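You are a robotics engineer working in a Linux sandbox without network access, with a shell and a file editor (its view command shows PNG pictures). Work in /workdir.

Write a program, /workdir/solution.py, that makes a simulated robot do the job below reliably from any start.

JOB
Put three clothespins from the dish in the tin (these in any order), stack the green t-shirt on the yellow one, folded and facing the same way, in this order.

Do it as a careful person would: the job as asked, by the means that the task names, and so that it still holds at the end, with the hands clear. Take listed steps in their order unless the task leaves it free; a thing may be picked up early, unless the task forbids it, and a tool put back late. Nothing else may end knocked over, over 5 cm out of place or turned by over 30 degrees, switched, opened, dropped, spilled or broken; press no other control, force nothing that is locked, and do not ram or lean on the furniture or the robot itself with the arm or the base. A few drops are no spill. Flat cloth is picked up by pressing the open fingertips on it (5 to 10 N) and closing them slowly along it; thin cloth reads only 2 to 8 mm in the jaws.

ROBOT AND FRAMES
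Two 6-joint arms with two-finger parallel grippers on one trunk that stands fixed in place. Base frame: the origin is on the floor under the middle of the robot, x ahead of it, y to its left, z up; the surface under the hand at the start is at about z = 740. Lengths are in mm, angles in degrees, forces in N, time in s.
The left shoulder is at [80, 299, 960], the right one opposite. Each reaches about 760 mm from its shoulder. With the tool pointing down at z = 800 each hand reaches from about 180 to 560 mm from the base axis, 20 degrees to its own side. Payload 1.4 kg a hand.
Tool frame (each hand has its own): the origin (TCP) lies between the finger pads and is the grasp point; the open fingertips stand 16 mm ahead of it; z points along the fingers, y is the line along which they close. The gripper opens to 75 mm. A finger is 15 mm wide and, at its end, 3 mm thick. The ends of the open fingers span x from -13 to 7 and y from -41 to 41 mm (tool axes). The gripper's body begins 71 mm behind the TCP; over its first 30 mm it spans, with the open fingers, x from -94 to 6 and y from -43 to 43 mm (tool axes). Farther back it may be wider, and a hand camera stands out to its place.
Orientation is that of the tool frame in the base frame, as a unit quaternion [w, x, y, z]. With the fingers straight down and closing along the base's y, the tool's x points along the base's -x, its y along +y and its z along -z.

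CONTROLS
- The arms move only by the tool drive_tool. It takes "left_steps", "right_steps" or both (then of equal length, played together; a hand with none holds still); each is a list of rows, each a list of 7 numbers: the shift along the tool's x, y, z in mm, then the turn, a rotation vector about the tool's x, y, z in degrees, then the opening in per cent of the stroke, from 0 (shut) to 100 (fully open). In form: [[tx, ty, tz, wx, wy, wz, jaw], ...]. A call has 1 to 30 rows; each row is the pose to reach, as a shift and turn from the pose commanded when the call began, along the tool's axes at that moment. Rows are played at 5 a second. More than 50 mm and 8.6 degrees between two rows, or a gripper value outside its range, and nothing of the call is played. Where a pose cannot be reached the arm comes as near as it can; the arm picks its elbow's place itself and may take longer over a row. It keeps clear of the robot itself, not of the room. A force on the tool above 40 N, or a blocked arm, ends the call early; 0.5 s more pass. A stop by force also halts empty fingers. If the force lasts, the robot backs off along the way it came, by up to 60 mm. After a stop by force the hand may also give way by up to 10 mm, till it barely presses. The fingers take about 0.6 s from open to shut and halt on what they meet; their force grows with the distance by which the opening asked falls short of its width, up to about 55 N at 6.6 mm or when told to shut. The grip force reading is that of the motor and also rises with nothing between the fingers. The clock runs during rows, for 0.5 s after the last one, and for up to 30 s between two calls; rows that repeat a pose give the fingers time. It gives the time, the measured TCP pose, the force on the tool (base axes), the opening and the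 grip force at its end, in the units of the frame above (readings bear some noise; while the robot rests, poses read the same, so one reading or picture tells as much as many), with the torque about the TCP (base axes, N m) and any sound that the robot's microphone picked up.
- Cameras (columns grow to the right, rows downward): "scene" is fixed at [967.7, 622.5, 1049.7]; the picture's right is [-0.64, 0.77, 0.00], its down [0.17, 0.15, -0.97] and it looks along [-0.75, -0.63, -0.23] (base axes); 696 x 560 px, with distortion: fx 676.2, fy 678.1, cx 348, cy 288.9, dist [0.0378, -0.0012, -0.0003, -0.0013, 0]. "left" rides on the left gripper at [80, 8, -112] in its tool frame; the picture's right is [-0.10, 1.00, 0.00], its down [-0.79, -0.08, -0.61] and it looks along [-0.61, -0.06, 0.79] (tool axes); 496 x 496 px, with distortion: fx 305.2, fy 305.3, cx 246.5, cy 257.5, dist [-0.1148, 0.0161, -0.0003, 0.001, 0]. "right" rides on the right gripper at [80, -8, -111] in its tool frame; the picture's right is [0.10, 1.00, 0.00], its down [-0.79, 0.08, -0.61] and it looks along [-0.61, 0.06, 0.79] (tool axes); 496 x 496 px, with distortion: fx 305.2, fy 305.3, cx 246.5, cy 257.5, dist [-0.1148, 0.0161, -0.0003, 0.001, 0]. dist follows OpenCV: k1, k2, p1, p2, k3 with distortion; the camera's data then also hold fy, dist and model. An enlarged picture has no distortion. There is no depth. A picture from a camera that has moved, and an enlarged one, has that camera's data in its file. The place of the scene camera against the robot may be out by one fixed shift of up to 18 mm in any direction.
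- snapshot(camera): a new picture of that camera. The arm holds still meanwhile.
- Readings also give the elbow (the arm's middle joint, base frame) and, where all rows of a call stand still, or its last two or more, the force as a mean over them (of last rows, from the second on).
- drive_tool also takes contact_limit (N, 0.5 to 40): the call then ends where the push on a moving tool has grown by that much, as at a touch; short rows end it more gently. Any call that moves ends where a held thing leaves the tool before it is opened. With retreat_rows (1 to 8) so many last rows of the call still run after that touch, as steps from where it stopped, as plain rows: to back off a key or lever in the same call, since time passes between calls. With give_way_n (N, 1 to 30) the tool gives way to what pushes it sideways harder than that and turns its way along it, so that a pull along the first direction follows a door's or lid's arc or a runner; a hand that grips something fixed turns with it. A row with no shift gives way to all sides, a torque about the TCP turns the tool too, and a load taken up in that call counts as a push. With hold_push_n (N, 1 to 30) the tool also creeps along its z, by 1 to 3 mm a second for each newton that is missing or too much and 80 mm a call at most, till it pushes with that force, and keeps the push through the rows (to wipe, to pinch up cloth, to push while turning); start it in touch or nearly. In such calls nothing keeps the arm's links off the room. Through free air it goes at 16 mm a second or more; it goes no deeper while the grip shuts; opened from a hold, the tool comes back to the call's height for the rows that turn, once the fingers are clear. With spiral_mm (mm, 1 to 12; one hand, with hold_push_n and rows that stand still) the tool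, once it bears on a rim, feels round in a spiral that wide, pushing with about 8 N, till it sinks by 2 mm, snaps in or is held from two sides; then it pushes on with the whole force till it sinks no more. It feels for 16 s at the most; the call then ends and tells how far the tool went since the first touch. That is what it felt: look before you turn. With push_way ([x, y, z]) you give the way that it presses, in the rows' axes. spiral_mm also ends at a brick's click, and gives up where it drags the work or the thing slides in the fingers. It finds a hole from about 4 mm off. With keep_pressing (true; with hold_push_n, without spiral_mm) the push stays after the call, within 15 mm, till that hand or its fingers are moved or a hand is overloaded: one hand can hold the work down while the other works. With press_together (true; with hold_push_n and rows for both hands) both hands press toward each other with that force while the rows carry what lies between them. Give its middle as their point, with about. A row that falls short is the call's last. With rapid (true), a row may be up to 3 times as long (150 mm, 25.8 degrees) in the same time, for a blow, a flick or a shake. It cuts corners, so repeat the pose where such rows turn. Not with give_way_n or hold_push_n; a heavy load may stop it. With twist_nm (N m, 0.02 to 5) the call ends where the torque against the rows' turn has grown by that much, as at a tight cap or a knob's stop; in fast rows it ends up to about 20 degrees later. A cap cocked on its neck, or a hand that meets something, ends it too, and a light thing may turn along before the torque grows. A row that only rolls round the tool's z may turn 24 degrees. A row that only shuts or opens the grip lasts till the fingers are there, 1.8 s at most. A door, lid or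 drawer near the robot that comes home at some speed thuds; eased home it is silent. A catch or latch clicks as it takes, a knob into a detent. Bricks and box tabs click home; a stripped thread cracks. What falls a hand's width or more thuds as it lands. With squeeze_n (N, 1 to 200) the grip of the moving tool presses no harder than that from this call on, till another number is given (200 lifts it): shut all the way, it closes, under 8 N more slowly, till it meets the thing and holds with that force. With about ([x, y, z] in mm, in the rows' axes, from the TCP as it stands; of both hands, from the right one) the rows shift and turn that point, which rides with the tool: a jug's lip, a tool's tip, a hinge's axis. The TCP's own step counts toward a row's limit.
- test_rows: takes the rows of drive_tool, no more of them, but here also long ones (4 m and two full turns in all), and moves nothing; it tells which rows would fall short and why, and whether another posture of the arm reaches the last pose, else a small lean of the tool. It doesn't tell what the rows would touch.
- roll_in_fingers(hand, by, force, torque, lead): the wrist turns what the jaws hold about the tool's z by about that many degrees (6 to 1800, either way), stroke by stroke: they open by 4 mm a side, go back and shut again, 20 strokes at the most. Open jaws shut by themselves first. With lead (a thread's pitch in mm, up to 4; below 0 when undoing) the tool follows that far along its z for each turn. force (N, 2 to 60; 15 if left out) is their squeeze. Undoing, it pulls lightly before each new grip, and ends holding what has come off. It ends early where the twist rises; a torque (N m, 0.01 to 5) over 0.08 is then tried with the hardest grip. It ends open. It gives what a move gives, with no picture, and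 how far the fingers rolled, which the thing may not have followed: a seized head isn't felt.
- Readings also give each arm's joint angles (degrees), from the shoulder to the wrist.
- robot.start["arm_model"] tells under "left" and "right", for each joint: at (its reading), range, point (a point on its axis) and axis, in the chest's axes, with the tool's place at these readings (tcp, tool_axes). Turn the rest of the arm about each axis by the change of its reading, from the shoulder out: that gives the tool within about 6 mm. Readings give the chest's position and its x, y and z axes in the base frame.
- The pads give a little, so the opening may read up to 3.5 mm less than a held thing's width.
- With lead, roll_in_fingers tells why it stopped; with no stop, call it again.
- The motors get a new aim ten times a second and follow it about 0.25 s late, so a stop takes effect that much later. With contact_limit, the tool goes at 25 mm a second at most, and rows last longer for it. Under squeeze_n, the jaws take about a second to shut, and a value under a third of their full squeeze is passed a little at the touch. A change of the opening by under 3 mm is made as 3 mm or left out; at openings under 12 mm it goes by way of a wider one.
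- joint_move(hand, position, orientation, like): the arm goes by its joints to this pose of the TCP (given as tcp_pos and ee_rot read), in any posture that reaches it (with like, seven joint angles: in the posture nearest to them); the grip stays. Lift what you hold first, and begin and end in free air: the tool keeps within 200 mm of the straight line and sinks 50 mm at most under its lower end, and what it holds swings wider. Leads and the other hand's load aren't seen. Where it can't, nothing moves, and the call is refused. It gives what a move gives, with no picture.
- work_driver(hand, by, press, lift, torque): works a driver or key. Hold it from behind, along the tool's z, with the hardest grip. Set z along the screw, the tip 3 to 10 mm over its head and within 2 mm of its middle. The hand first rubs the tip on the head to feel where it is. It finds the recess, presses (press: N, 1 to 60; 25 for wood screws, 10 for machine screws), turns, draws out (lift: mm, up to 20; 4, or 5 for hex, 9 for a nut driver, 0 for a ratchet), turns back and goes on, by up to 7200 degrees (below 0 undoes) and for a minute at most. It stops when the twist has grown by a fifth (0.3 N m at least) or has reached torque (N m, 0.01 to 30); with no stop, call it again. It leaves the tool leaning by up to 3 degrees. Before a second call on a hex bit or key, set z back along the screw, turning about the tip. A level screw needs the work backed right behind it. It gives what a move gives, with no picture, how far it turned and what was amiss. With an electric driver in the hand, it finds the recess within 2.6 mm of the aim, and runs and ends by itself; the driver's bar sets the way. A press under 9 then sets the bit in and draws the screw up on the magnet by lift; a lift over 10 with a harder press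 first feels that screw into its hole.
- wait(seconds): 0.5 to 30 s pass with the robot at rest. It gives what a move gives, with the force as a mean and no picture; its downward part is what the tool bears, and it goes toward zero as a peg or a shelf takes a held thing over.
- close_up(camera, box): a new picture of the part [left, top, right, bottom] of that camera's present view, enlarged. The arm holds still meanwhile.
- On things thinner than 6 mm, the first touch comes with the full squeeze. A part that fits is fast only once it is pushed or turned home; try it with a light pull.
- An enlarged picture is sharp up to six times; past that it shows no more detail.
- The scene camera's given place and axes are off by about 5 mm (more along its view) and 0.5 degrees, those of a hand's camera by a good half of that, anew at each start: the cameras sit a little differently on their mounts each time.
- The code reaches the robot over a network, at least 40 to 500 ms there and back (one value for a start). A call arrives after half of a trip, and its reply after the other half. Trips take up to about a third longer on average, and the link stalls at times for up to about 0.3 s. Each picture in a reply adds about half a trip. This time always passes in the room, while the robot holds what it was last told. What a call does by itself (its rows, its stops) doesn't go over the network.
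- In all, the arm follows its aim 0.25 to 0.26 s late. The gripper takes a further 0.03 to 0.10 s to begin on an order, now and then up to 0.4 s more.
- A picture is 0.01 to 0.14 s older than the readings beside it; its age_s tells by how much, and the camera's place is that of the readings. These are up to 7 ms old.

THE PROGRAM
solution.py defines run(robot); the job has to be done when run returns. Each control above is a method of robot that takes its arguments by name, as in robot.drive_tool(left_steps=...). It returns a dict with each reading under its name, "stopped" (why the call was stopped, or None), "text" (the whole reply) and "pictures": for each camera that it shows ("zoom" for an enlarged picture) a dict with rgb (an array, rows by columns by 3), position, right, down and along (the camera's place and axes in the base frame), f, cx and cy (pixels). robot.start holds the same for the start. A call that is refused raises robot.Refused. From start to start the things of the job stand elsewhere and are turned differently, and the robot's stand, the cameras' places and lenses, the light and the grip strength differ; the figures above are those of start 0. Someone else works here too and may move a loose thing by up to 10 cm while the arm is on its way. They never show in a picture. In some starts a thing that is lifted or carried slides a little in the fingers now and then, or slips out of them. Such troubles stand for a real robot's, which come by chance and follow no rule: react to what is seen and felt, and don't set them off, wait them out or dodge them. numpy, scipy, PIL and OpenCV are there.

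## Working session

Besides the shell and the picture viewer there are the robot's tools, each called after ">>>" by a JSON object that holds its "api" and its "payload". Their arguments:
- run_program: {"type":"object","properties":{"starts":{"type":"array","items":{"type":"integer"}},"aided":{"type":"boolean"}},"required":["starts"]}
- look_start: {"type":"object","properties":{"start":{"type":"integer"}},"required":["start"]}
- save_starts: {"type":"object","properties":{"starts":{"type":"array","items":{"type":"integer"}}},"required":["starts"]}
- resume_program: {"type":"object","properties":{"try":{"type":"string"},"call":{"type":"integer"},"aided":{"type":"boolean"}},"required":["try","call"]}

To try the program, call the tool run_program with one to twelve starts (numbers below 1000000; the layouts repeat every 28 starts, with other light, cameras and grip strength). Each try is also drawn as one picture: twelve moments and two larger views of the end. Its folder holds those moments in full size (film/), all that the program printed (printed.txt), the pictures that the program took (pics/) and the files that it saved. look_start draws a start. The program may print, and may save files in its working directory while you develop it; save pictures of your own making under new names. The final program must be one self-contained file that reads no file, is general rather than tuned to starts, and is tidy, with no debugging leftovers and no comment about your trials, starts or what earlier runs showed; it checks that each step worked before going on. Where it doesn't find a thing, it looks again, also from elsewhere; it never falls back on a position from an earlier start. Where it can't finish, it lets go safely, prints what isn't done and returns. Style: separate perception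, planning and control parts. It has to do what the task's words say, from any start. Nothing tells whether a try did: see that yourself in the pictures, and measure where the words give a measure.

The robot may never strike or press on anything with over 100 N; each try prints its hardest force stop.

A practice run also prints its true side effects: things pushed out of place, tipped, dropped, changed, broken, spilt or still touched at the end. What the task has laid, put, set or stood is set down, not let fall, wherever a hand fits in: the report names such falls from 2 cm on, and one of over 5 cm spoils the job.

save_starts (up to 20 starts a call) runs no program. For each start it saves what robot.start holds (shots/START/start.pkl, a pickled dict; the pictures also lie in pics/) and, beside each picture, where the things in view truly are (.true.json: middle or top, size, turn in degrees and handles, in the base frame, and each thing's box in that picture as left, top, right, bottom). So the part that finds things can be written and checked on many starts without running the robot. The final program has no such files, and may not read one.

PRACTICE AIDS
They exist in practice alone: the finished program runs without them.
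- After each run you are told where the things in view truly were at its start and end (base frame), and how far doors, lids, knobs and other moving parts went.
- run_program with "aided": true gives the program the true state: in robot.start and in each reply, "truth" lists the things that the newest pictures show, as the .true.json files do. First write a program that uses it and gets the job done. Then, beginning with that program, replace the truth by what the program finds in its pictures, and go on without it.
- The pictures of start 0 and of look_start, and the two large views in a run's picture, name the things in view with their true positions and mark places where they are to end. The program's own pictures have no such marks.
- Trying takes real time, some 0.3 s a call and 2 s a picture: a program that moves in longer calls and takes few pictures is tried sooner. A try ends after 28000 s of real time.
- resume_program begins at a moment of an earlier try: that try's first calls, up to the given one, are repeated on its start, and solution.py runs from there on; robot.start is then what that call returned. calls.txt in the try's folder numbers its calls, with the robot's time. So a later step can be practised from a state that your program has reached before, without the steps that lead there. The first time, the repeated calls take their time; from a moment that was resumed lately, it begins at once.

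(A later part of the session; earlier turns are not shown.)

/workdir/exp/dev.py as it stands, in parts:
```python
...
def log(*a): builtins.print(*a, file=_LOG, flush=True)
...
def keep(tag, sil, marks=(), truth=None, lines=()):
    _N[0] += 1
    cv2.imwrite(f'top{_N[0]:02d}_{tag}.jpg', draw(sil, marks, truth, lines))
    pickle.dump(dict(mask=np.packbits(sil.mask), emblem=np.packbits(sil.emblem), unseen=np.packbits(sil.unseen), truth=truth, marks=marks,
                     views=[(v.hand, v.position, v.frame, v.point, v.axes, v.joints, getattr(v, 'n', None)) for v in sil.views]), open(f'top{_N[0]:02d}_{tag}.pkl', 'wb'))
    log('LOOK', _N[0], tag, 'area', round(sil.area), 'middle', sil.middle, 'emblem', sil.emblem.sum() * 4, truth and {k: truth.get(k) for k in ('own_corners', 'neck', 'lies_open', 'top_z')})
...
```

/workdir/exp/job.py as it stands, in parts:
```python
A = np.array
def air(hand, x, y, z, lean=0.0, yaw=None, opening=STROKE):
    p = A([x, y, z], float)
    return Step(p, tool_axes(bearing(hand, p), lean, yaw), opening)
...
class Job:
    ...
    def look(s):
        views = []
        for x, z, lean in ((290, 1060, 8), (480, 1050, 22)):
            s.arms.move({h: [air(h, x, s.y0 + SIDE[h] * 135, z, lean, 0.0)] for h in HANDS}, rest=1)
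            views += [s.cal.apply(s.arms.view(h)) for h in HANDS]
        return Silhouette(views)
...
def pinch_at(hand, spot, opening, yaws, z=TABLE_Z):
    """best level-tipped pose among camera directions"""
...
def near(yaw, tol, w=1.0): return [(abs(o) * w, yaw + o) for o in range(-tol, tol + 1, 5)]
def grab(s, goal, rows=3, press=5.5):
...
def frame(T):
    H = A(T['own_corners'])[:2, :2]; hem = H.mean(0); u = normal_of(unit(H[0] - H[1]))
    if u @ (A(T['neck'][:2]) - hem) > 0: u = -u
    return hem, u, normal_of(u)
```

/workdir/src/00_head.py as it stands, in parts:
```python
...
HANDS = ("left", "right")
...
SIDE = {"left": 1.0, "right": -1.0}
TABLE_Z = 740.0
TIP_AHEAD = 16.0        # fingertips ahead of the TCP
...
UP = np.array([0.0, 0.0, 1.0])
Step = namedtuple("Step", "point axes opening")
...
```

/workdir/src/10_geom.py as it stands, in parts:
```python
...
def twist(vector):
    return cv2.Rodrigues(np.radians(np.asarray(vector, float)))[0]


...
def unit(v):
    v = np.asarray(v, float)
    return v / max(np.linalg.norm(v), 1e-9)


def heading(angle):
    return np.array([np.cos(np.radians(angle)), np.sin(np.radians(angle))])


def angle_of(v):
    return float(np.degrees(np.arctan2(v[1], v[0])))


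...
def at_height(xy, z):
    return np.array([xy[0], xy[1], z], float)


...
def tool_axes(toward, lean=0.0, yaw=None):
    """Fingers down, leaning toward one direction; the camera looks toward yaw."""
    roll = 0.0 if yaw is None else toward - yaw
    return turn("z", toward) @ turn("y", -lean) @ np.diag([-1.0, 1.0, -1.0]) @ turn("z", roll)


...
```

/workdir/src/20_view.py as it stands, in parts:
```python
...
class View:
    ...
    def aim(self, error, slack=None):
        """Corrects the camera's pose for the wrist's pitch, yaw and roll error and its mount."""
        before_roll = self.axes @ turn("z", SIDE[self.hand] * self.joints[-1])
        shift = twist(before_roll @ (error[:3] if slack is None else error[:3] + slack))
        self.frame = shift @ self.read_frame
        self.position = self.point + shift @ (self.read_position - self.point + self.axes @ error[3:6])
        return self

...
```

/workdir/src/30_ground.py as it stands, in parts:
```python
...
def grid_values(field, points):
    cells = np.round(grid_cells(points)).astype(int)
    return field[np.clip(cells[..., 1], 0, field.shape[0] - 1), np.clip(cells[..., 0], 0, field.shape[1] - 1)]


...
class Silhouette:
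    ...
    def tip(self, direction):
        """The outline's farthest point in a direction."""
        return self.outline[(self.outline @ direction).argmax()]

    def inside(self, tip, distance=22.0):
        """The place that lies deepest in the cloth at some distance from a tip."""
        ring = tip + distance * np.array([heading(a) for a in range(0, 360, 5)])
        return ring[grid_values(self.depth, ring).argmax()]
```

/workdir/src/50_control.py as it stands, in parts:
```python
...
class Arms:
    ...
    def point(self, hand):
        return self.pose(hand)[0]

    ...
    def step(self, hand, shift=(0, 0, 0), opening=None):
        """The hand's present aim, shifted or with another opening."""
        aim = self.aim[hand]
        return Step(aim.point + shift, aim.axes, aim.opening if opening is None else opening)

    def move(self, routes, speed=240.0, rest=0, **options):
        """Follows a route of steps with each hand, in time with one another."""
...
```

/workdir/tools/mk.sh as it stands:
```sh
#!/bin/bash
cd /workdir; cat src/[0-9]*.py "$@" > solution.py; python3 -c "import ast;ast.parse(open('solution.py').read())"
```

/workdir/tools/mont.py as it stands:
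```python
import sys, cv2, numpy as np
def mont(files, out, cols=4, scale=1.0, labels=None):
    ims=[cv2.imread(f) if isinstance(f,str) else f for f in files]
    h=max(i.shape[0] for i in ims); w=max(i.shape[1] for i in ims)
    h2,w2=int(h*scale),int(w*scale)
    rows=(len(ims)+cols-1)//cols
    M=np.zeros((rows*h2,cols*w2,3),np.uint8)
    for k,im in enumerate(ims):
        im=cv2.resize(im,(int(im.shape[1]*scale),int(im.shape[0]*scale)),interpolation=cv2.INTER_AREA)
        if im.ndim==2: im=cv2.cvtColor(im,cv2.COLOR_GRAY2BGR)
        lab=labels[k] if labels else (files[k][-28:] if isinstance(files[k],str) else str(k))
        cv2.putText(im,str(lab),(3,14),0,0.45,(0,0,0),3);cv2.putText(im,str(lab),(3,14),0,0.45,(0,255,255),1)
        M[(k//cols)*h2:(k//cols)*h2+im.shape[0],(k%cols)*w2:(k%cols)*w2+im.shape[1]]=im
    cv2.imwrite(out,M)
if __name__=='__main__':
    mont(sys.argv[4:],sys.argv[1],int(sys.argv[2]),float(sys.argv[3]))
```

>>> {"api": "resume_program", "payload": {"try": "006_start20", "call": 70, "aided": true}}

```text
start 20: the program ran to its end; ended at 250 s after 75 calls; force stops 0; side effects: none; picture: runs/007_start20/film.png
truly, at the start (base frame, mm): clothespin middle [514.0, 228.0, 752.0], turned -79.0 degrees; wash tin top [366.0, 199.0, 744.0], turned -73.0 degrees; clothespin middle [616.0, 249.0, 752.0], turned -79.0 degrees; clothespin middle [565.0, 239.0, 752.0], turned -79.0 degrees; green t-shirt middle [490.0, -83.0, 775.0], its own corners (two of the hem, then the upper outer ends) [[483.0, -127.0, 741.0], [463.0, -77.0, 742.0], [481.0, 32.0, 741.0], [548.0, -123.0, 741.0]], the middle of its top edge [491.0, -54.0, 796.0], 18% lying open; tin middle [366.0, 199.0, 762.0], turned -73.0 degrees; dish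 middle [565.0, 239.0, 744.0], turned -79.0 degrees
truly, at the end (base frame, mm): clothespin middle [514.0, 228.0, 752.0], turned -79.0 degrees; clothespin middle [616.0, 249.0, 752.0], turned -79.0 degrees; clothespin middle [565.0, 239.0, 752.0], turned -79.0 degrees; green t-shirt middle [401.0, -111.0, 755.0], its own corners (two of the hem, then the upper outer ends) [[398.0, -53.0, 800.0], [381.0, -174.0, 780.0], [353.0, -134.0, 776.0], [361.0, -82.0, 750.0]], the middle of its top edge [276.0, -126.0, 742.0], 27% lying open; folded yellow t-shirt middle [432.0, -438.0, 771.0], turned -88.0 degrees; tin middle [368.0, 204.0, 762.0], turned -73.0 degrees; folded blue t-shirt middle [431.0, -434.0, 750.0], turned -90.0 degrees; dish middle [565.0, 239.0, 744.0], turned -79.0 degrees; washing basket middle [715.0, -454.0, 790.0], turned -87.0 degrees
```

```bash
cd /workdir && python3 tools/mont.py v/a.jpg 3 1.3 runs/007_start20/top*.jpg && grep -v LOOK runs/007_start20/log.txt | sed 's/ F\[[^]]*\]//g' | cut -c1-150 | sed -n '8,200p' | grep -v "w75.0.*w75.0"
```

```text
#18 t=161.7 real=28 rows=5 L [ 479.1   34.2 1050.6] w74.7 R [ 480.9 -234.7 1049.9] w74.7 
pinch_at left [574.   28.4] (-27.854792864717716, 24)
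pinch_at right [ 537.  -227.4] (8.656647729341346, 2)
#21 t=165.9 real=34 rows=6 L [567.8  30.1 802.9] w40.5 R [ 537.3 -229.3  801.8] w39.6 
#22 t=167.1 real=37 rows=3 L [569.1  29.1 758.3] w40.2 R [ 536.4 -228.6  756.9] w39.6 
pinch gap {'left': array([ 0.9, -2.3,  6.3]), 'right': array([-0. , -1.1,  6.2])}
#23 t=169.1 real=49 rows=6 L [567.3  25.8 764.7] w3.0 R [ 536.5 -228.3  761.7] w4.5 
GOT {'left': 3.0, 'right': 4.5}
#24 t=171.9 real=65 rows=11 L [ 328.8   13.1 1148.5] w3.3 R [ 331.2 -216.9 1149.6] w4.2 
#25 t=172.8 real=70 rows=1 L [ 328.7   21.5 1148.8] w3.3 R [ 330.8 -223.2 1149.5] w4.2 
gap 245 244.7
#26 t=173.7 real=73 rows=1 L [ 328.2   30.3 1149.1] w3.3 R [ 330.6 -232.5 1149.6] w4.2 
gap 267 262.8
#27 t=174.5 real=76 rows=1 L [ 328.5   36.5 1152. ] w3.3 R [ 331.1 -239.4 1150.2] w4.5 
gap 289 275.9
#28 t=178.6 real=95 rows=17 L [652.4  30.1 763.3] w3.0 R [ 655.2 -233.   762.7] w4.2 
#29 t=180.6 real=103 rows=7 L [666.6  34.3 930.4] w30.0 R [ 666.5 -237.1  928.5] w30.3 
frame [ 684.5 -105.5] [1. 0.] [array([  0. , 139.5]), array([  -0. , -139.5]), array([-348. , -226.8]), array([-335.2,  213.1]), array([-408.8,  -25.1
pinch_at left [379.3  72.3] (0.6160599083992303, 0)
#36 t=188.9 real=113 rows=7 R [ 300.9 -501.1 1001. ] w75.0 
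#37 t=190.9 real=115 rows=7 L [379.6  72.1 803.2] w40.2 
#38 t=192.1 real=118 rows=3 L [378.9  73.1 757.1] w40.2 
pinch gap {'left': array([-0.4,  0.8,  6.6])}
#39 t=194.1 real=131 rows=6 L [377.7  73.5 762.7] w3.9 
GOT {'left': 3.9}
#40 t=196.2 real=144 rows=7 L [ 379.9 -110.8  775.5] w3.9 
#41 t=198.4 real=153 rows=7 L [ 379.9 -124.6  944.1] w30.0 
pinch_at right [ 370.7 -303.7] (0.6160599083992303, 0)
#42 t=201.0 real=156 rows=10 L [301.1 299.7 999.3] w75.0 
#43 t=203.1 real=158 rows=7 R [ 370.8 -304.8  800.3] w39.9 
#44 t=204.3 real=161 rows=3 R [ 369.4 -304.8  755.8] w39.9 
pinch gap {'right': array([-1.3, -1.1,  5.3])}
#45 t=206.1 real=172 rows=6 R [ 368.3 -305.4  761.6] w3.6 
GOT {'right': 3.6}
#46 t=209.6 real=191 rows=14 R [367.7 -95.6 772.7] w3.6 
#47 t=211.6 real=202 rows=7 R [368.9 -79.4 940.2] w29.7 
#48 t=213.6 real=207 rows=7 L [ 286.7   33.9 1059.8] w75.0 R [ 291.3 -235.3 1058.9] w74.7 
#51 t=215.8 real=210 rows=5 L [ 477.5   34.4 1049.8] w75.0 R [ 480.9 -235.1 1049.8] w74.7 
pinch_at left [630.1  26.8] (0.6160599083992303, 38)
pinch_at right [ 629.9 -240.2] (0.6160599083992303, 22)
#54 t=220.2 real=217 rows=7 L [619.2  25.2 803.3] w39.6 R [ 623.  -240.9  801. ] w39.6 
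#55 t=221.6 real=222 rows=3 L [623.5  22.9 757.8] w39.6 R [ 626.3 -240.3  758.7] w39.6 
pinch gap {'left': array([ 3.2, -3.8,  6.4]), 'right': array([2.4, 0. , 6.7])}
#56 t=223.5 real=231 rows=6 L [620.   24.3 763.6] w1.8 R [ 625.6 -238.9  763.1] w3.6 
GOT {'left': 1.8, 'right': 3.6}
#57 t=225.6 real=239 rows=7 L [619.2 -58.3 775.5] w1.8 R [ 622.6 -154.4  774.5] w3.6 
#58 t=227.6 real=246 rows=7 L [619.4 -76.7 941.9] w29.7 R [ 623.7 -137.7  942.3] w29.7 
#59 t=230.0 real=247 rows=9 L [ 288.8   34.9 1061.2] w74.7 R [ 291.5 -234.2 1059. ] w74.7 
#62 t=232.3 real=250 rows=5 L [ 479.2   33.7 1050.4] w74.7 R [ 481.1 -234.5 1049.6] w74.7 
pinch_at left [663.8 -37.7] (-24.38394009160077, 50)
pinch_at right [ 665.2 -173.7] (0.6160599083992303, 32)
#65 t=236.7 real=256 rows=8 L [650.5 -34.3 802.6] w39.9 R [ 656.  -175.1  802.3] w39.6 
#66 t=237.9 real=259 rows=3 L [654.1 -37.5 757.9] w39.9 R [ 663.9 -172.2  762.5] w39.6 
pinch gap {'left': array([ 1.5, -4.8,  7.8]), 'right': array([ 7.1,  1.6, 10.7])}
#67 t=239.8 real=270 rows=6 L [650.8 -37.1 764. ] w4.8 R [ 660.9 -171.5  768.3] w3.0 
GOT {'left': 4.8, 'right': 3.0}
#68 t=243.3 real=288 rows=14 L [392.  -39.2 787.1] w4.8 R [ 398.4 -173.5  788.5] w3.0 
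#69 t=245.3 real=299 rows=7 L [375.6 -35.8 951.9] w29.7 R [ 381.2 -176.4  955.7] w30.0 
```

View /workdir/v/a.jpg

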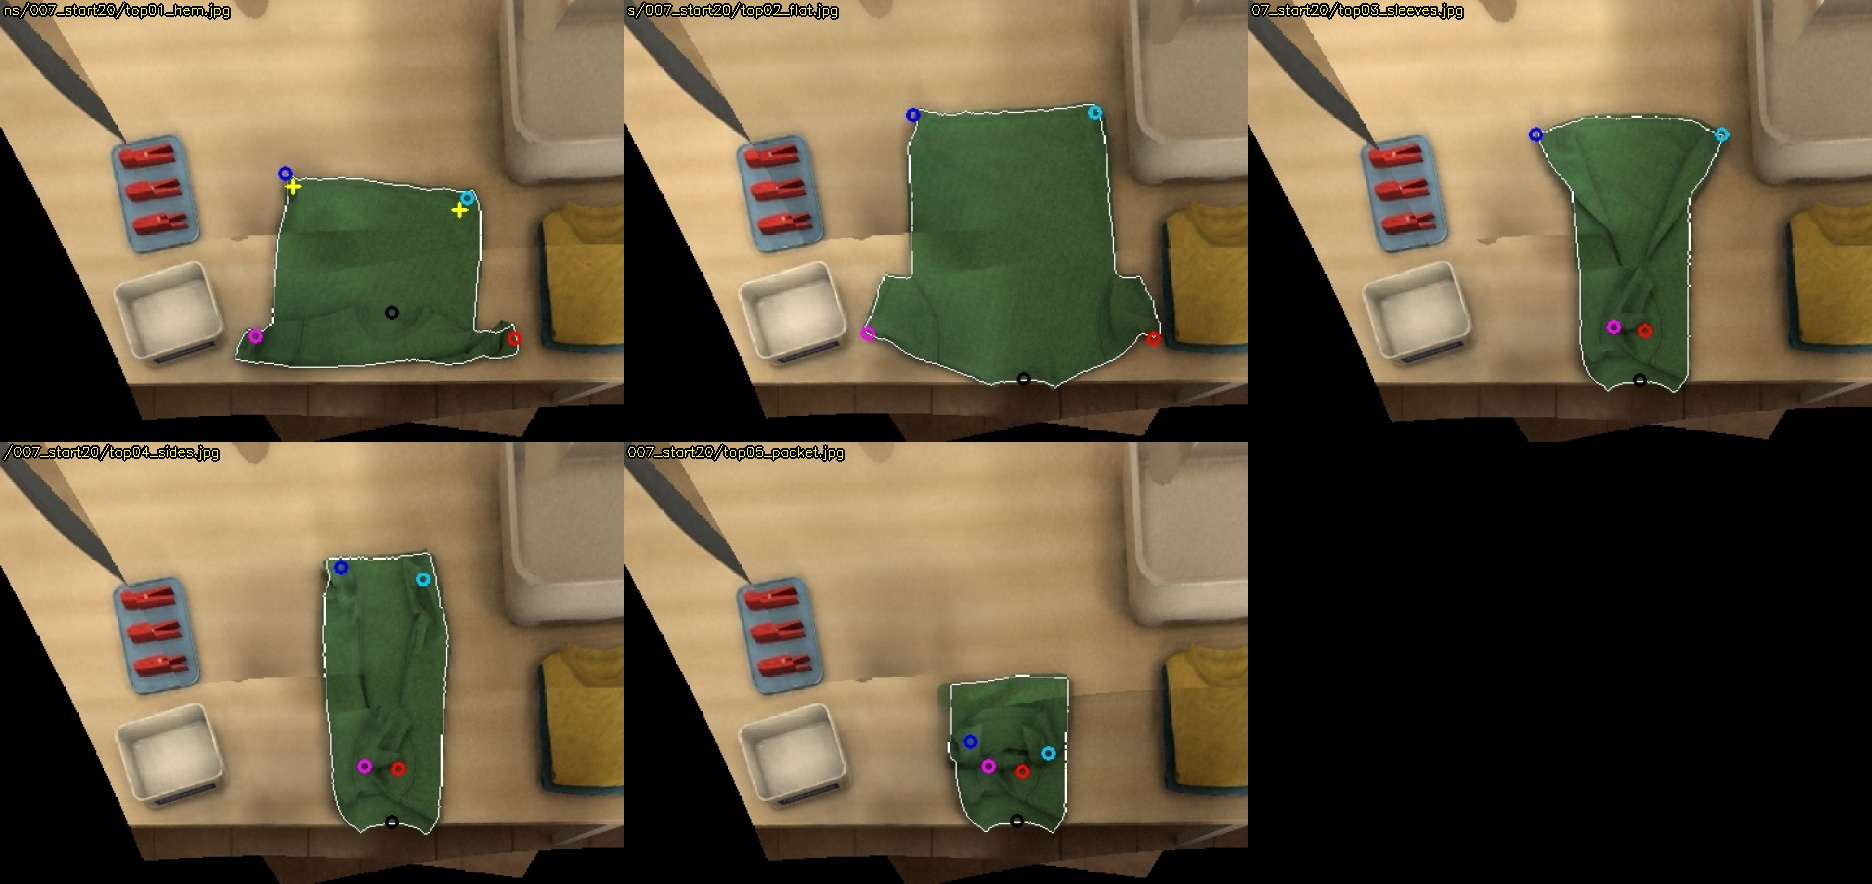

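```bash
cd /workdir && ls runs/007_start20/film | head -20; python3 - <<'E'
import sys,glob,cv2; sys.path.insert(0,'tools'); from mont import mont
P=sorted(glob.glob('runs/007_start20/pics/*.png'))[-16:]
ims=[cv2.resize(cv2.imread(P[k])[0:330,0:496],None,fx=1.3,fy=1.3) for k in (0,4,8,9,12,13)]
mont(ims,'v/a.jpg',3,1.0)
E
grep LOOK runs/007_start20/log.txt
```

```text
00_0s.png
01_22s.png
02_35s.png
03_62s.png
04_76s.png
05_100s.png
06_119s.png
07_146s.png
08_162s.png
09_194s.png
10_220s.png
11_250s.png
LOOK 1 hem area 92032 middle [430.1 -98.5] emblem 0 {'own_corners': [[592.0, 41.0, 750.0], [555.0, -240.0, 745.0], [339.0, -311.0, 742.0], [342.0, 87.0, 751.0]], 'neck': [379.0, -124.0, 750.0], 'lies_open': 0.63, 'top_z': 783.0}
LOOK 2 flat area 137852 middle [ 473.5 -118.4] emblem 0 {'own_corners': [[683.0, 34.0, 752.0], [686.0, -245.0, 742.0], [339.0, -336.0, 748.0], [347.0, 104.0, 747.0]], 'neck': [276.0, -135.0, 742.0], 'lies_open': 0.94, 'top_z': 777.0}
LOOK 3 sleeves area 77864 middle [ 490.7 -113.3] emblem 0 {'own_corners': [[652.0, 37.0, 752.0], [652.0, -250.0, 742.0], [350.0, -131.0, 780.0], [356.0, -83.0, 751.0]], 'neck': [274.0, -124.0, 742.0], 'lies_open': 0.55, 'top_z': 792.0}
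LOOK 4 sides area 72908 middle [ 478.8 -114. ] emblem 0 {'own_corners': [[666.0, -46.0, 766.0], [648.0, -172.0, 757.0], [356.0, -133.0, 777.0], [360.0, -81.0, 751.0]], 'neck': [274.0, -124.0, 742.0], 'lies_open': 0.5, 'top_z': 790.0}
LOOK 5 packet area 39092 middle [ 385.6 -116.3] emblem 0 {'own_corners': [[398.0, -53.0, 800.0], [381.0, -174.0, 780.0], [353.0, -134.0, 776.0], [361.0, -82.0, 750.0]], 'neck': [276.0, -126.0, 742.0], 'lies_open': 0.27, 'top_z': 808.0}
```

View /workdir/v/a.jpg

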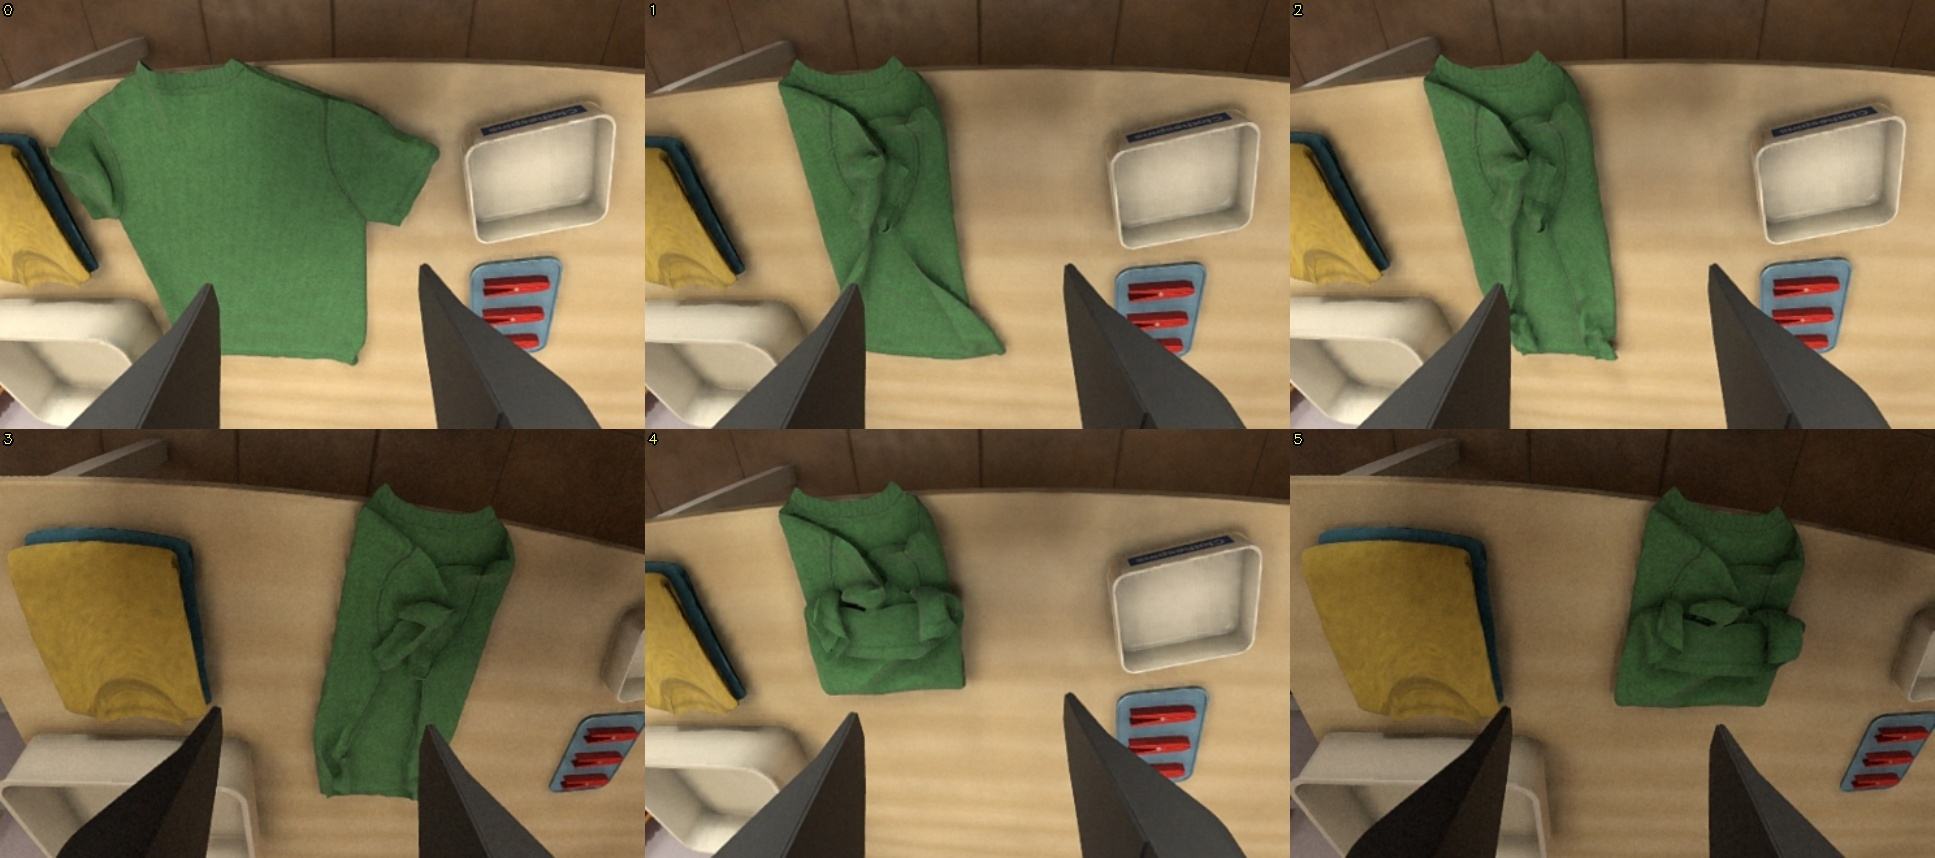

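View /workdir/runs/007_start20/film.png

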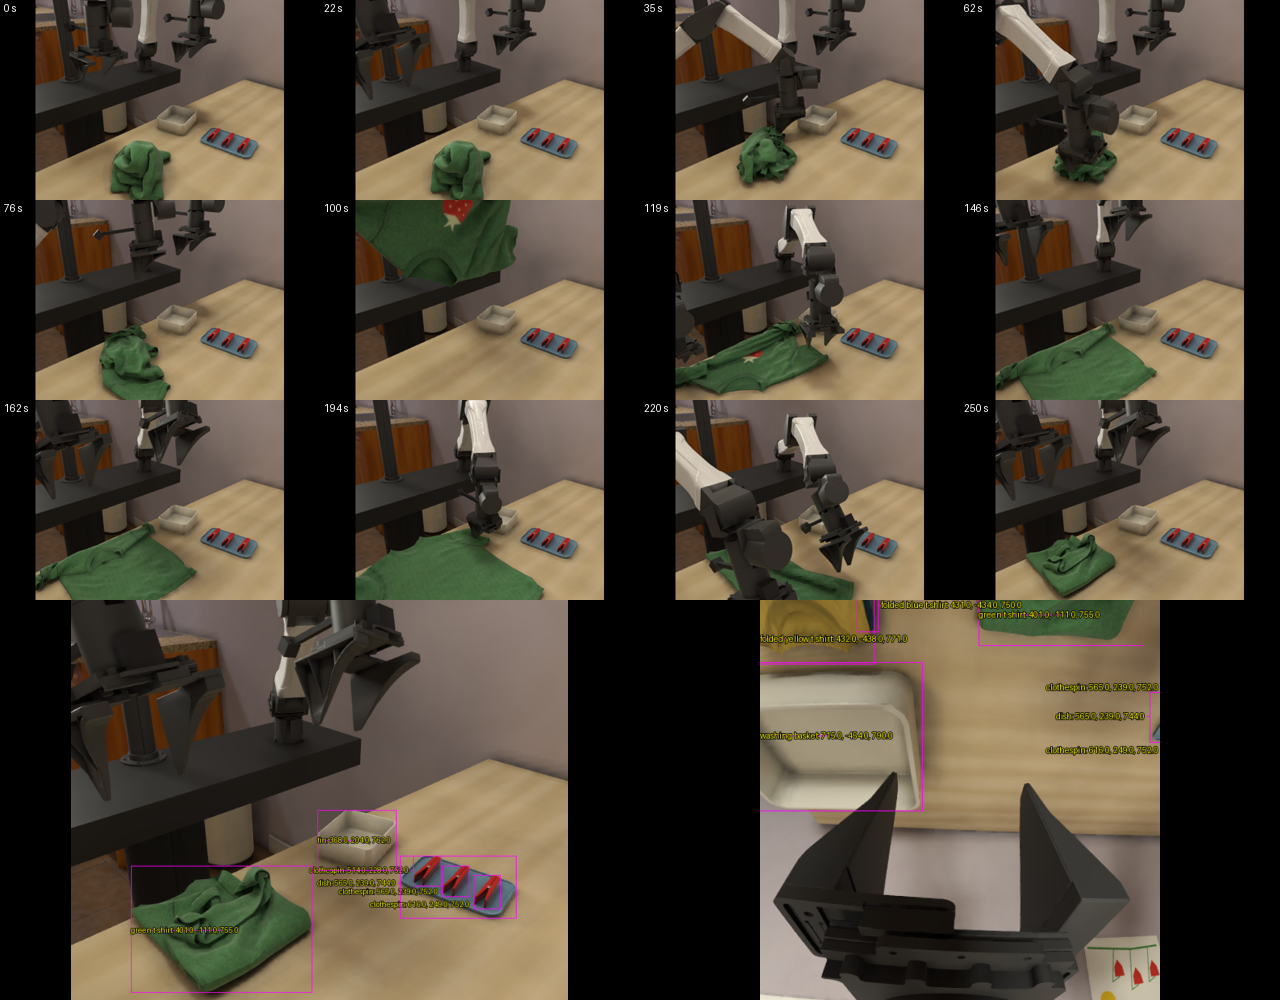

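```bash
cd /workdir && head -3 runs/007_start20/calls.txt; grep -n "180.6\|182\.\|184\.\|185\." runs/007_start20/calls.txt; cat >> exp/job.py <<'E'
_Z = [0]
def peek(j, tag, p, half=170, cam='scene'):
    """dev close-up of a place"""
    if cam == 'scene':
        c = dict(position=[967.7, 622.5, 1049.7]) if 0 else j.scene
    else: c = j.r.snapshot(camera=cam)['pictures'][cam]
    l = (A(p, float) - c['position']) @ np.column_stack([c['right'], c['down'], c['along']]); H, W = c['rgb'].shape[:2]
    q = l[:2] / l[2]; q = q * (1 + c['dist'][0] * q @ q)
    u, v = q * c['f'] + [c['cx'], c['cy']]; r = half / l[2] * c['f']
    u, v = np.clip(u, r, W - r), np.clip(v, r * .75, H - r * .75)
    im = j.r.close_up(camera=cam, box=[int(u - r), int(v - .75 * r), int(u + r), int(v + .75 * r)])['pictures']['zoom']['rgb']
    _Z[0] += 1; cv2.imwrite(f'z{_Z[0]:02d}_{tag}.jpg', im[..., ::-1])
def flip2(s, moves, rise=0.65, end_z=10, tilt=None, sweep=45, tag=None, opening=24):
    a = s.arms; routes = {}
    for h, d in moves.items():
        r = np.linalg.norm(d) / 2; g = a.aim[h]; R = []; tip = g.point + g.axes[:, 2] * TIP_AHEAD
        for t in np.linspace(0, np.pi, 8)[1:]:
            f = (1 - np.cos(t)) / 2; f = .5 * f + .5 * t / np.pi
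            axes = g.axes if tilt is None else twist(A(tilt[h]) * f) @ g.axes
            R.append(Step(tip + at_height(d * f, 0) + UP * (rise * r * np.sin(t) + end_z * f) - axes[:, 2] * TIP_AHEAD, axes, 0.0))
        routes[h] = R
    a.move(routes, speed=170)
    mid = np.mean([a.aim[h].point for h in moves], 0)
    if tag: peek(s, tag + '_held', mid)
    w = {h: at_height(unit(d), 0) for h, d in moves.items()}
    a.move({h: [a.step(h, w[h] * 3, opening), a.step(h, w[h] * 8, opening), a.step(h, w[h] * sweep / 2, opening), a.step(h, w[h] * sweep, opening), a.step(h, w[h] * (sweep + 5) + UP * 30, opening), a.step(h, w[h] * sweep * .5 + UP * 170, opening)] for h in moves})
    if tag: peek(s, tag + '_free', mid)
def transfer(j, spot, out, pile, yaw, length=229, tag='tr'):
    a = j.arms; h = 'right'
    grab(j, {h: pinch_at(h, spot, 60, near(angle_of(out) + 90, 30, 1.5))})
    peek(j, tag + '_got', a.aim[h].point)
    g = a.aim[h]; top = TABLE_Z + 42; f = heading(yaw); p0 = g.point[:2]
    turnby = yaw - angle_of(out); ax = tool_axes(yaw + 90, 0)
    def at(xy, z): return Step(at_height(xy, z), ax, 0.0)
    a.move({h: [Step(at_height(p0 - out * 40, 850), g.axes, 0.), Step(at_height(p0 - out * 120, 950), g.axes, 0.), at(p0 - out * 170, 1015), at(p0 - out * 170, 1060)]}, speed=150)
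    peek(j, tag + '_hang', a.aim[h].point - UP * 130, 220)
    near_end = pile - f * (length / 2 - 12)
    a.move({h: [at(near_end + f * 225, 1060), at(near_end + f * 225, top + length + 15), at(near_end + f * 190, top + length - 30), at(near_end + f * 95, top + 125), at(near_end + f * 25, top + 58), at(near_end, top + 30)]}, speed=120)
    w = at_height(-f, 0)
    a.move({h: [a.step(h, w * 3, 30), a.step(h, w * 8, 40), a.step(h, w * 30, 40), a.step(h, w * 55 + UP * 5, 40), a.step(h, w * 60 + UP * 170, 60)]})
def pile_views(j, pile):
    a = j.arms
    for k, (dx, dy, z, lean, yaw) in enumerate([(-90, 0, 1000, 0, 0), (-20, 190, 900, 35, -90), (-230, 0, 880, 40, 0)]):
        a.move({'right': [air('right', pile[0] + dx, pile[1] + dy, z, 0)._replace(axes=tool_axes(yaw, lean))]}, rest=1)
        peek(j, f'pile{k}', at_height(pile, 790), 190, 'right')
E
cat > exp/e6.py <<'E'
def go(robot):
    j = Job(robot); a = j.arms; tr = lambda: robot.truth.get('green t-shirt'); j.scene = robot.snapshot(camera='scene')['pictures']['scene']
    sil = j.look(); keep('flat', sil, [], tr())
    K = tr()['own_corners']; peek(j, 'ear', K[0], 50, 'left'); peek(j, 'ear', K[1], 50, 'right'); peek(j, 'all', at_height(sil.middle, 750), 260)
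    hem, u, v = frame(tr()); hem = hem + v * ((sil.middle - hem) @ v); F = 92
    a.move({h: [air(h, 290, j.y0 + SIDE[h] * 135, 1060, 8, 0.)] for h in HANDS}); peek(j, 'slv', K[2], 80, 'right'); peek(j, 'slv', K[3], 80, 'left')
    for h in HANDS:
        g = SIDE[h]; line = hem - u * 305 + v * g * np.arange(150, 260)[:, None]; edge = line[grid_values(sil.mask, line)][-1]
        p = edge - v * g * 12; side = (p - hem) @ v
        grab(j, {h: pinch_at(h, p, 40, near(angle_of(u) + g * 10, 15))}); peek(j, 'got', a.aim[h].point, 120)
        flip2(j, {h: -v * 2 * (side - g * F) + v * g * 12}, tag='slv', end_z=4 + 4 * (h == 'right'))
    sil = j.look(); keep('sleeves', sil, [], tr())
    out = {h: unit(u + v * SIDE[h]) for h in HANDS}
    P = {h: sil.inside(sil.tip(unit(u * .5 + v * SIDE[h])), 16) for h in HANDS}
    grab(j, {h: pinch_at(h, p, 40, near(angle_of(u) - SIDE[h] * 25, 15, .5)) for h, p in P.items()}); peek(j, 'got', at_height(hem, 760))
    flip2(j, {h: hem - u * 10 + v * SIDE[h] * 48 - p for h, p in P.items()}, rise=.9, tilt={h: [-12 * SIDE[h], 0, 0] for h in HANDS}, end_z=2, sweep=15, tag='corner')
    sil = j.look(); keep('sides', sil, [], tr())
    P = {h: sil.tip(out[h]) - out[h] * 16 for h in HANDS}
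    grab(j, {h: pinch_at(h, p, 50, near(angle_of(u) - SIDE[h] * 45, 15, 1)) for h, p in P.items()}); peek(j, 'got', at_height(hem, 760))
    flip2(j, {h: -u * 335 for h in HANDS}, end_z=14, tag='hem')
    sil = j.look(); keep('packet', sil, [], tr())
    line = sil.middle + u * np.arange(200)[:, None]; edge = line[grid_values(sil.mask, line)][-1]
    Y = robot.truth['folded yellow t-shirt']; pile = A(Y['centre'][:2])
    transfer(j, edge - u * 18, u, pile, Y['yaw'] + 90)
    pile_views(j, pile); log(tr())
E
tools/mk.sh exp/dev.py exp/job.py exp/e6.py
```

```text
1 0.1 s snapshot
2 0.3 s snapshot
3 1.9 s drive_tool
99:99 180.6 s drive_tool
103:103 185.5 s drive_tool
104:104 185.6 s snapshot
105:105 185.8 s snapshot
```

>>> {"api": "resume_program", "payload": {"try": "007_start20", "call": 103, "aided": true}}

```text
start 20: the program ran to its end; ended at 260 s after 69 calls; force stops 0; side effects: none; picture: runs/008_start20/film.png
truly, at the start (base frame, mm): clothespin middle [514.0, 228.0, 752.0], turned -79.0 degrees; wash tin top [366.0, 199.0, 744.0], turned -73.0 degrees; clothespin middle [616.0, 249.0, 752.0], turned -79.0 degrees; clothespin middle [565.0, 239.0, 752.0], turned -79.0 degrees; green t-shirt middle [490.0, -83.0, 775.0], its own corners (two of the hem, then the upper outer ends) [[483.0, -127.0, 741.0], [463.0, -77.0, 742.0], [481.0, 32.0, 741.0], [548.0, -123.0, 741.0]], the middle of its top edge [491.0, -54.0, 796.0], 18% lying open; tin middle [366.0, 199.0, 762.0], turned -73.0 degrees; dish middle [565.0, 239.0, 744.0], turned -79.0 degrees
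truly, at the end (base frame, mm): clothespin middle [514.0, 228.0, 752.0], turned -79.0 degrees; clothespin middle [616.0, 249.0, 752.0], turned -79.0 degrees; clothespin middle [565.0, 239.0, 752.0], turned -79.0 degrees; green t-shirt middle [481.0, -125.0, 749.0], its own corners (two of the hem, then the upper outer ends) [[676.0, -52.0, 763.0], [686.0, -181.0, 742.0], [385.0, -81.0, 774.0], [384.0, -146.0, 754.0]], the middle of its top edge [290.0, -149.0, 742.0], 48% lying open; folded yellow t-shirt middle [433.0, -439.0, 771.0], turned -88.0 degrees; tin middle [368.0, 204.0, 762.0], turned -73.0 degrees; folded blue t-shirt middle [431.0, -434.0, 750.0], turned -90.0 degrees; dish middle [565.0, 239.0, 744.0], turned -79.0 degrees; washing basket middle [716.0, -460.0, 790.0], turned -86.0 degrees
            ~~~~~~~~^^^^^^^^^^^^^^^^^^^^^^^^^^^^^^^^^^^^^^^^^^^^^^^^^^^
  File "solution.py", line 702, in pinch_at
    log('pinch_at', hand, spot, best and best[2:]); return best[1]
                                                           ~~~~^^^
TypeError: 'NoneType' object is not subscriptable
```

```bash
cd /workdir; R=$(ls -d runs/* | tail -1); python3 tools/mont.py v/a.jpg 5 0.55 $R/z*.jpg; python3 tools/mont.py v/b.jpg 4 1 $R/top*.jpg; grep -E "GOT|pinch_at|closing|Fail|LOOK|name" $R/log.txt | cut -c1-330
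```

```text
LOOK 1 flat area 138124 middle [ 473.6 -118. ] emblem 0 {'own_corners': [[683.0, 34.0, 752.0], [686.0, -245.0, 742.0], [339.0, -336.0, 748.0], [347.0, 104.0, 747.0]], 'neck': [276.0, -135.0, 742.0], 'lies_open': 0.94, 'top_z': 777.0}
pinch_at left [377.4  86. ] (10.61605990839923, 0)
GOT {'left': 3.9}
pinch_at right [ 381.8 -325. ] (-9.38394009160077, 0)
GOT {'right': 3.9}
LOOK 2 sleeves area 77612 middle [ 483.3 -129. ] emblem 0 {'own_corners': [[650.0, -1.0, 753.0], [655.0, -256.0, 742.0], [358.0, -77.0, 775.0], [362.0, -142.0, 754.0]], 'neck': [273.0, -148.0, 742.0], 'lies_open': 0.54, 'top_z': 776.0}
pinch_at left [658.5 -25. ] (-24.38394009160077, 48)
pinch_at right [ 650.5 -241. ] (25.61605990839923, 28)
GOT {'left': 4.5, 'right': 3.9}
LOOK 3 sides area 69112 middle [ 486.8 -127.9] emblem 0 {'own_corners': [[676.0, -52.0, 763.0], [686.0, -181.0, 742.0], [385.0, -81.0, 774.0], [384.0, -146.0, 754.0]], 'neck': [290.0, -149.0, 742.0], 'lies_open': 0.48, 'top_z': 779.0}
pinch_at left [676.8 -65.4] None
    grab(j, {h: pinch_at(h, p, 50, near(angle_of(u) - SIDE[h] * 45, 15, 1)) for h, p in P.items()}); peek(j, 'got', at_height(hem, 760))
  File "solution.py", line 702, in pinch_at
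    log('pinch_at', hand, spot, best and best[2:]); return best[1]
```

View /workdir/v/a.jpg

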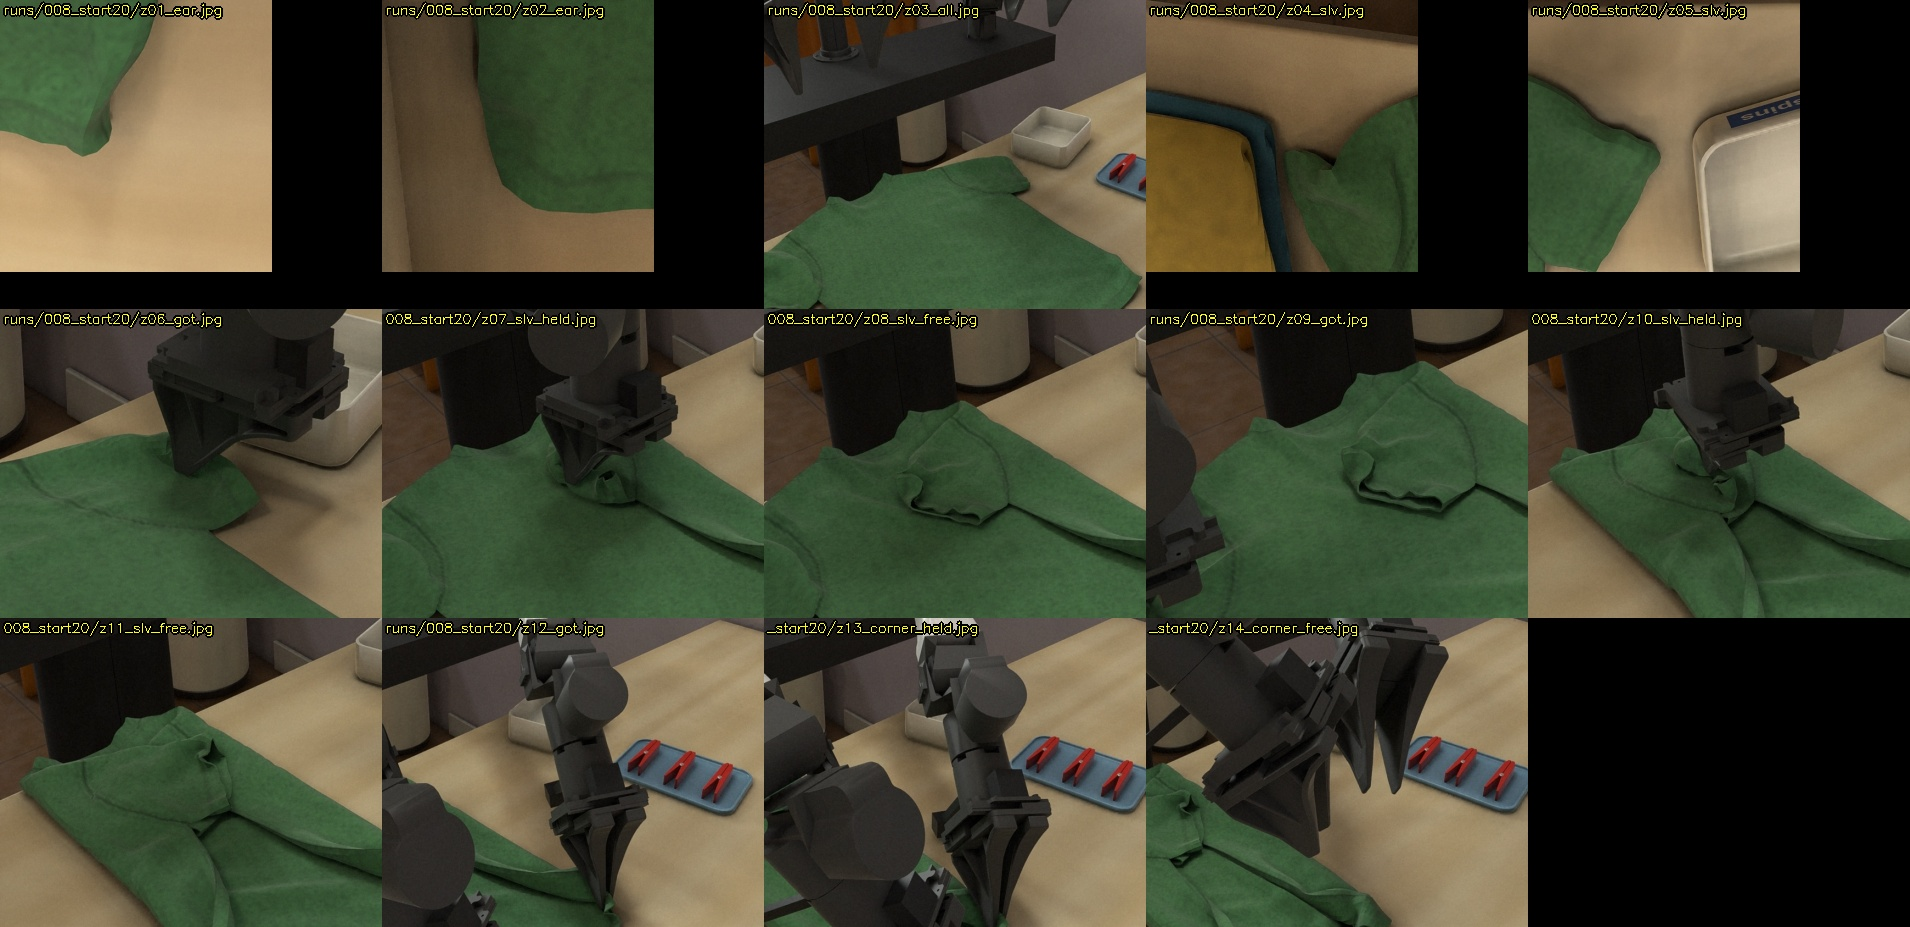

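```bash
cd /workdir && R=runs/008_start20; python3 - <<'E'
import sys,glob,cv2; sys.path.insert(0,'tools'); from mont import mont
R='runs/008_start20'
P=sorted(glob.glob(R+'/pics/*.png'))[-4:]
ims=[cv2.resize(cv2.imread(f)[40:340,100:400],None,fx=1.7,fy=1.7) for f in sorted(glob.glob(R+'/top*.jpg'))]+[cv2.resize(cv2.imread(P[k])[0:330,90:420],(510,510)) for k in (0,1,3)]
mont(ims,'v/a.jpg',3,1.0)
E
```

```text
(no output)
```

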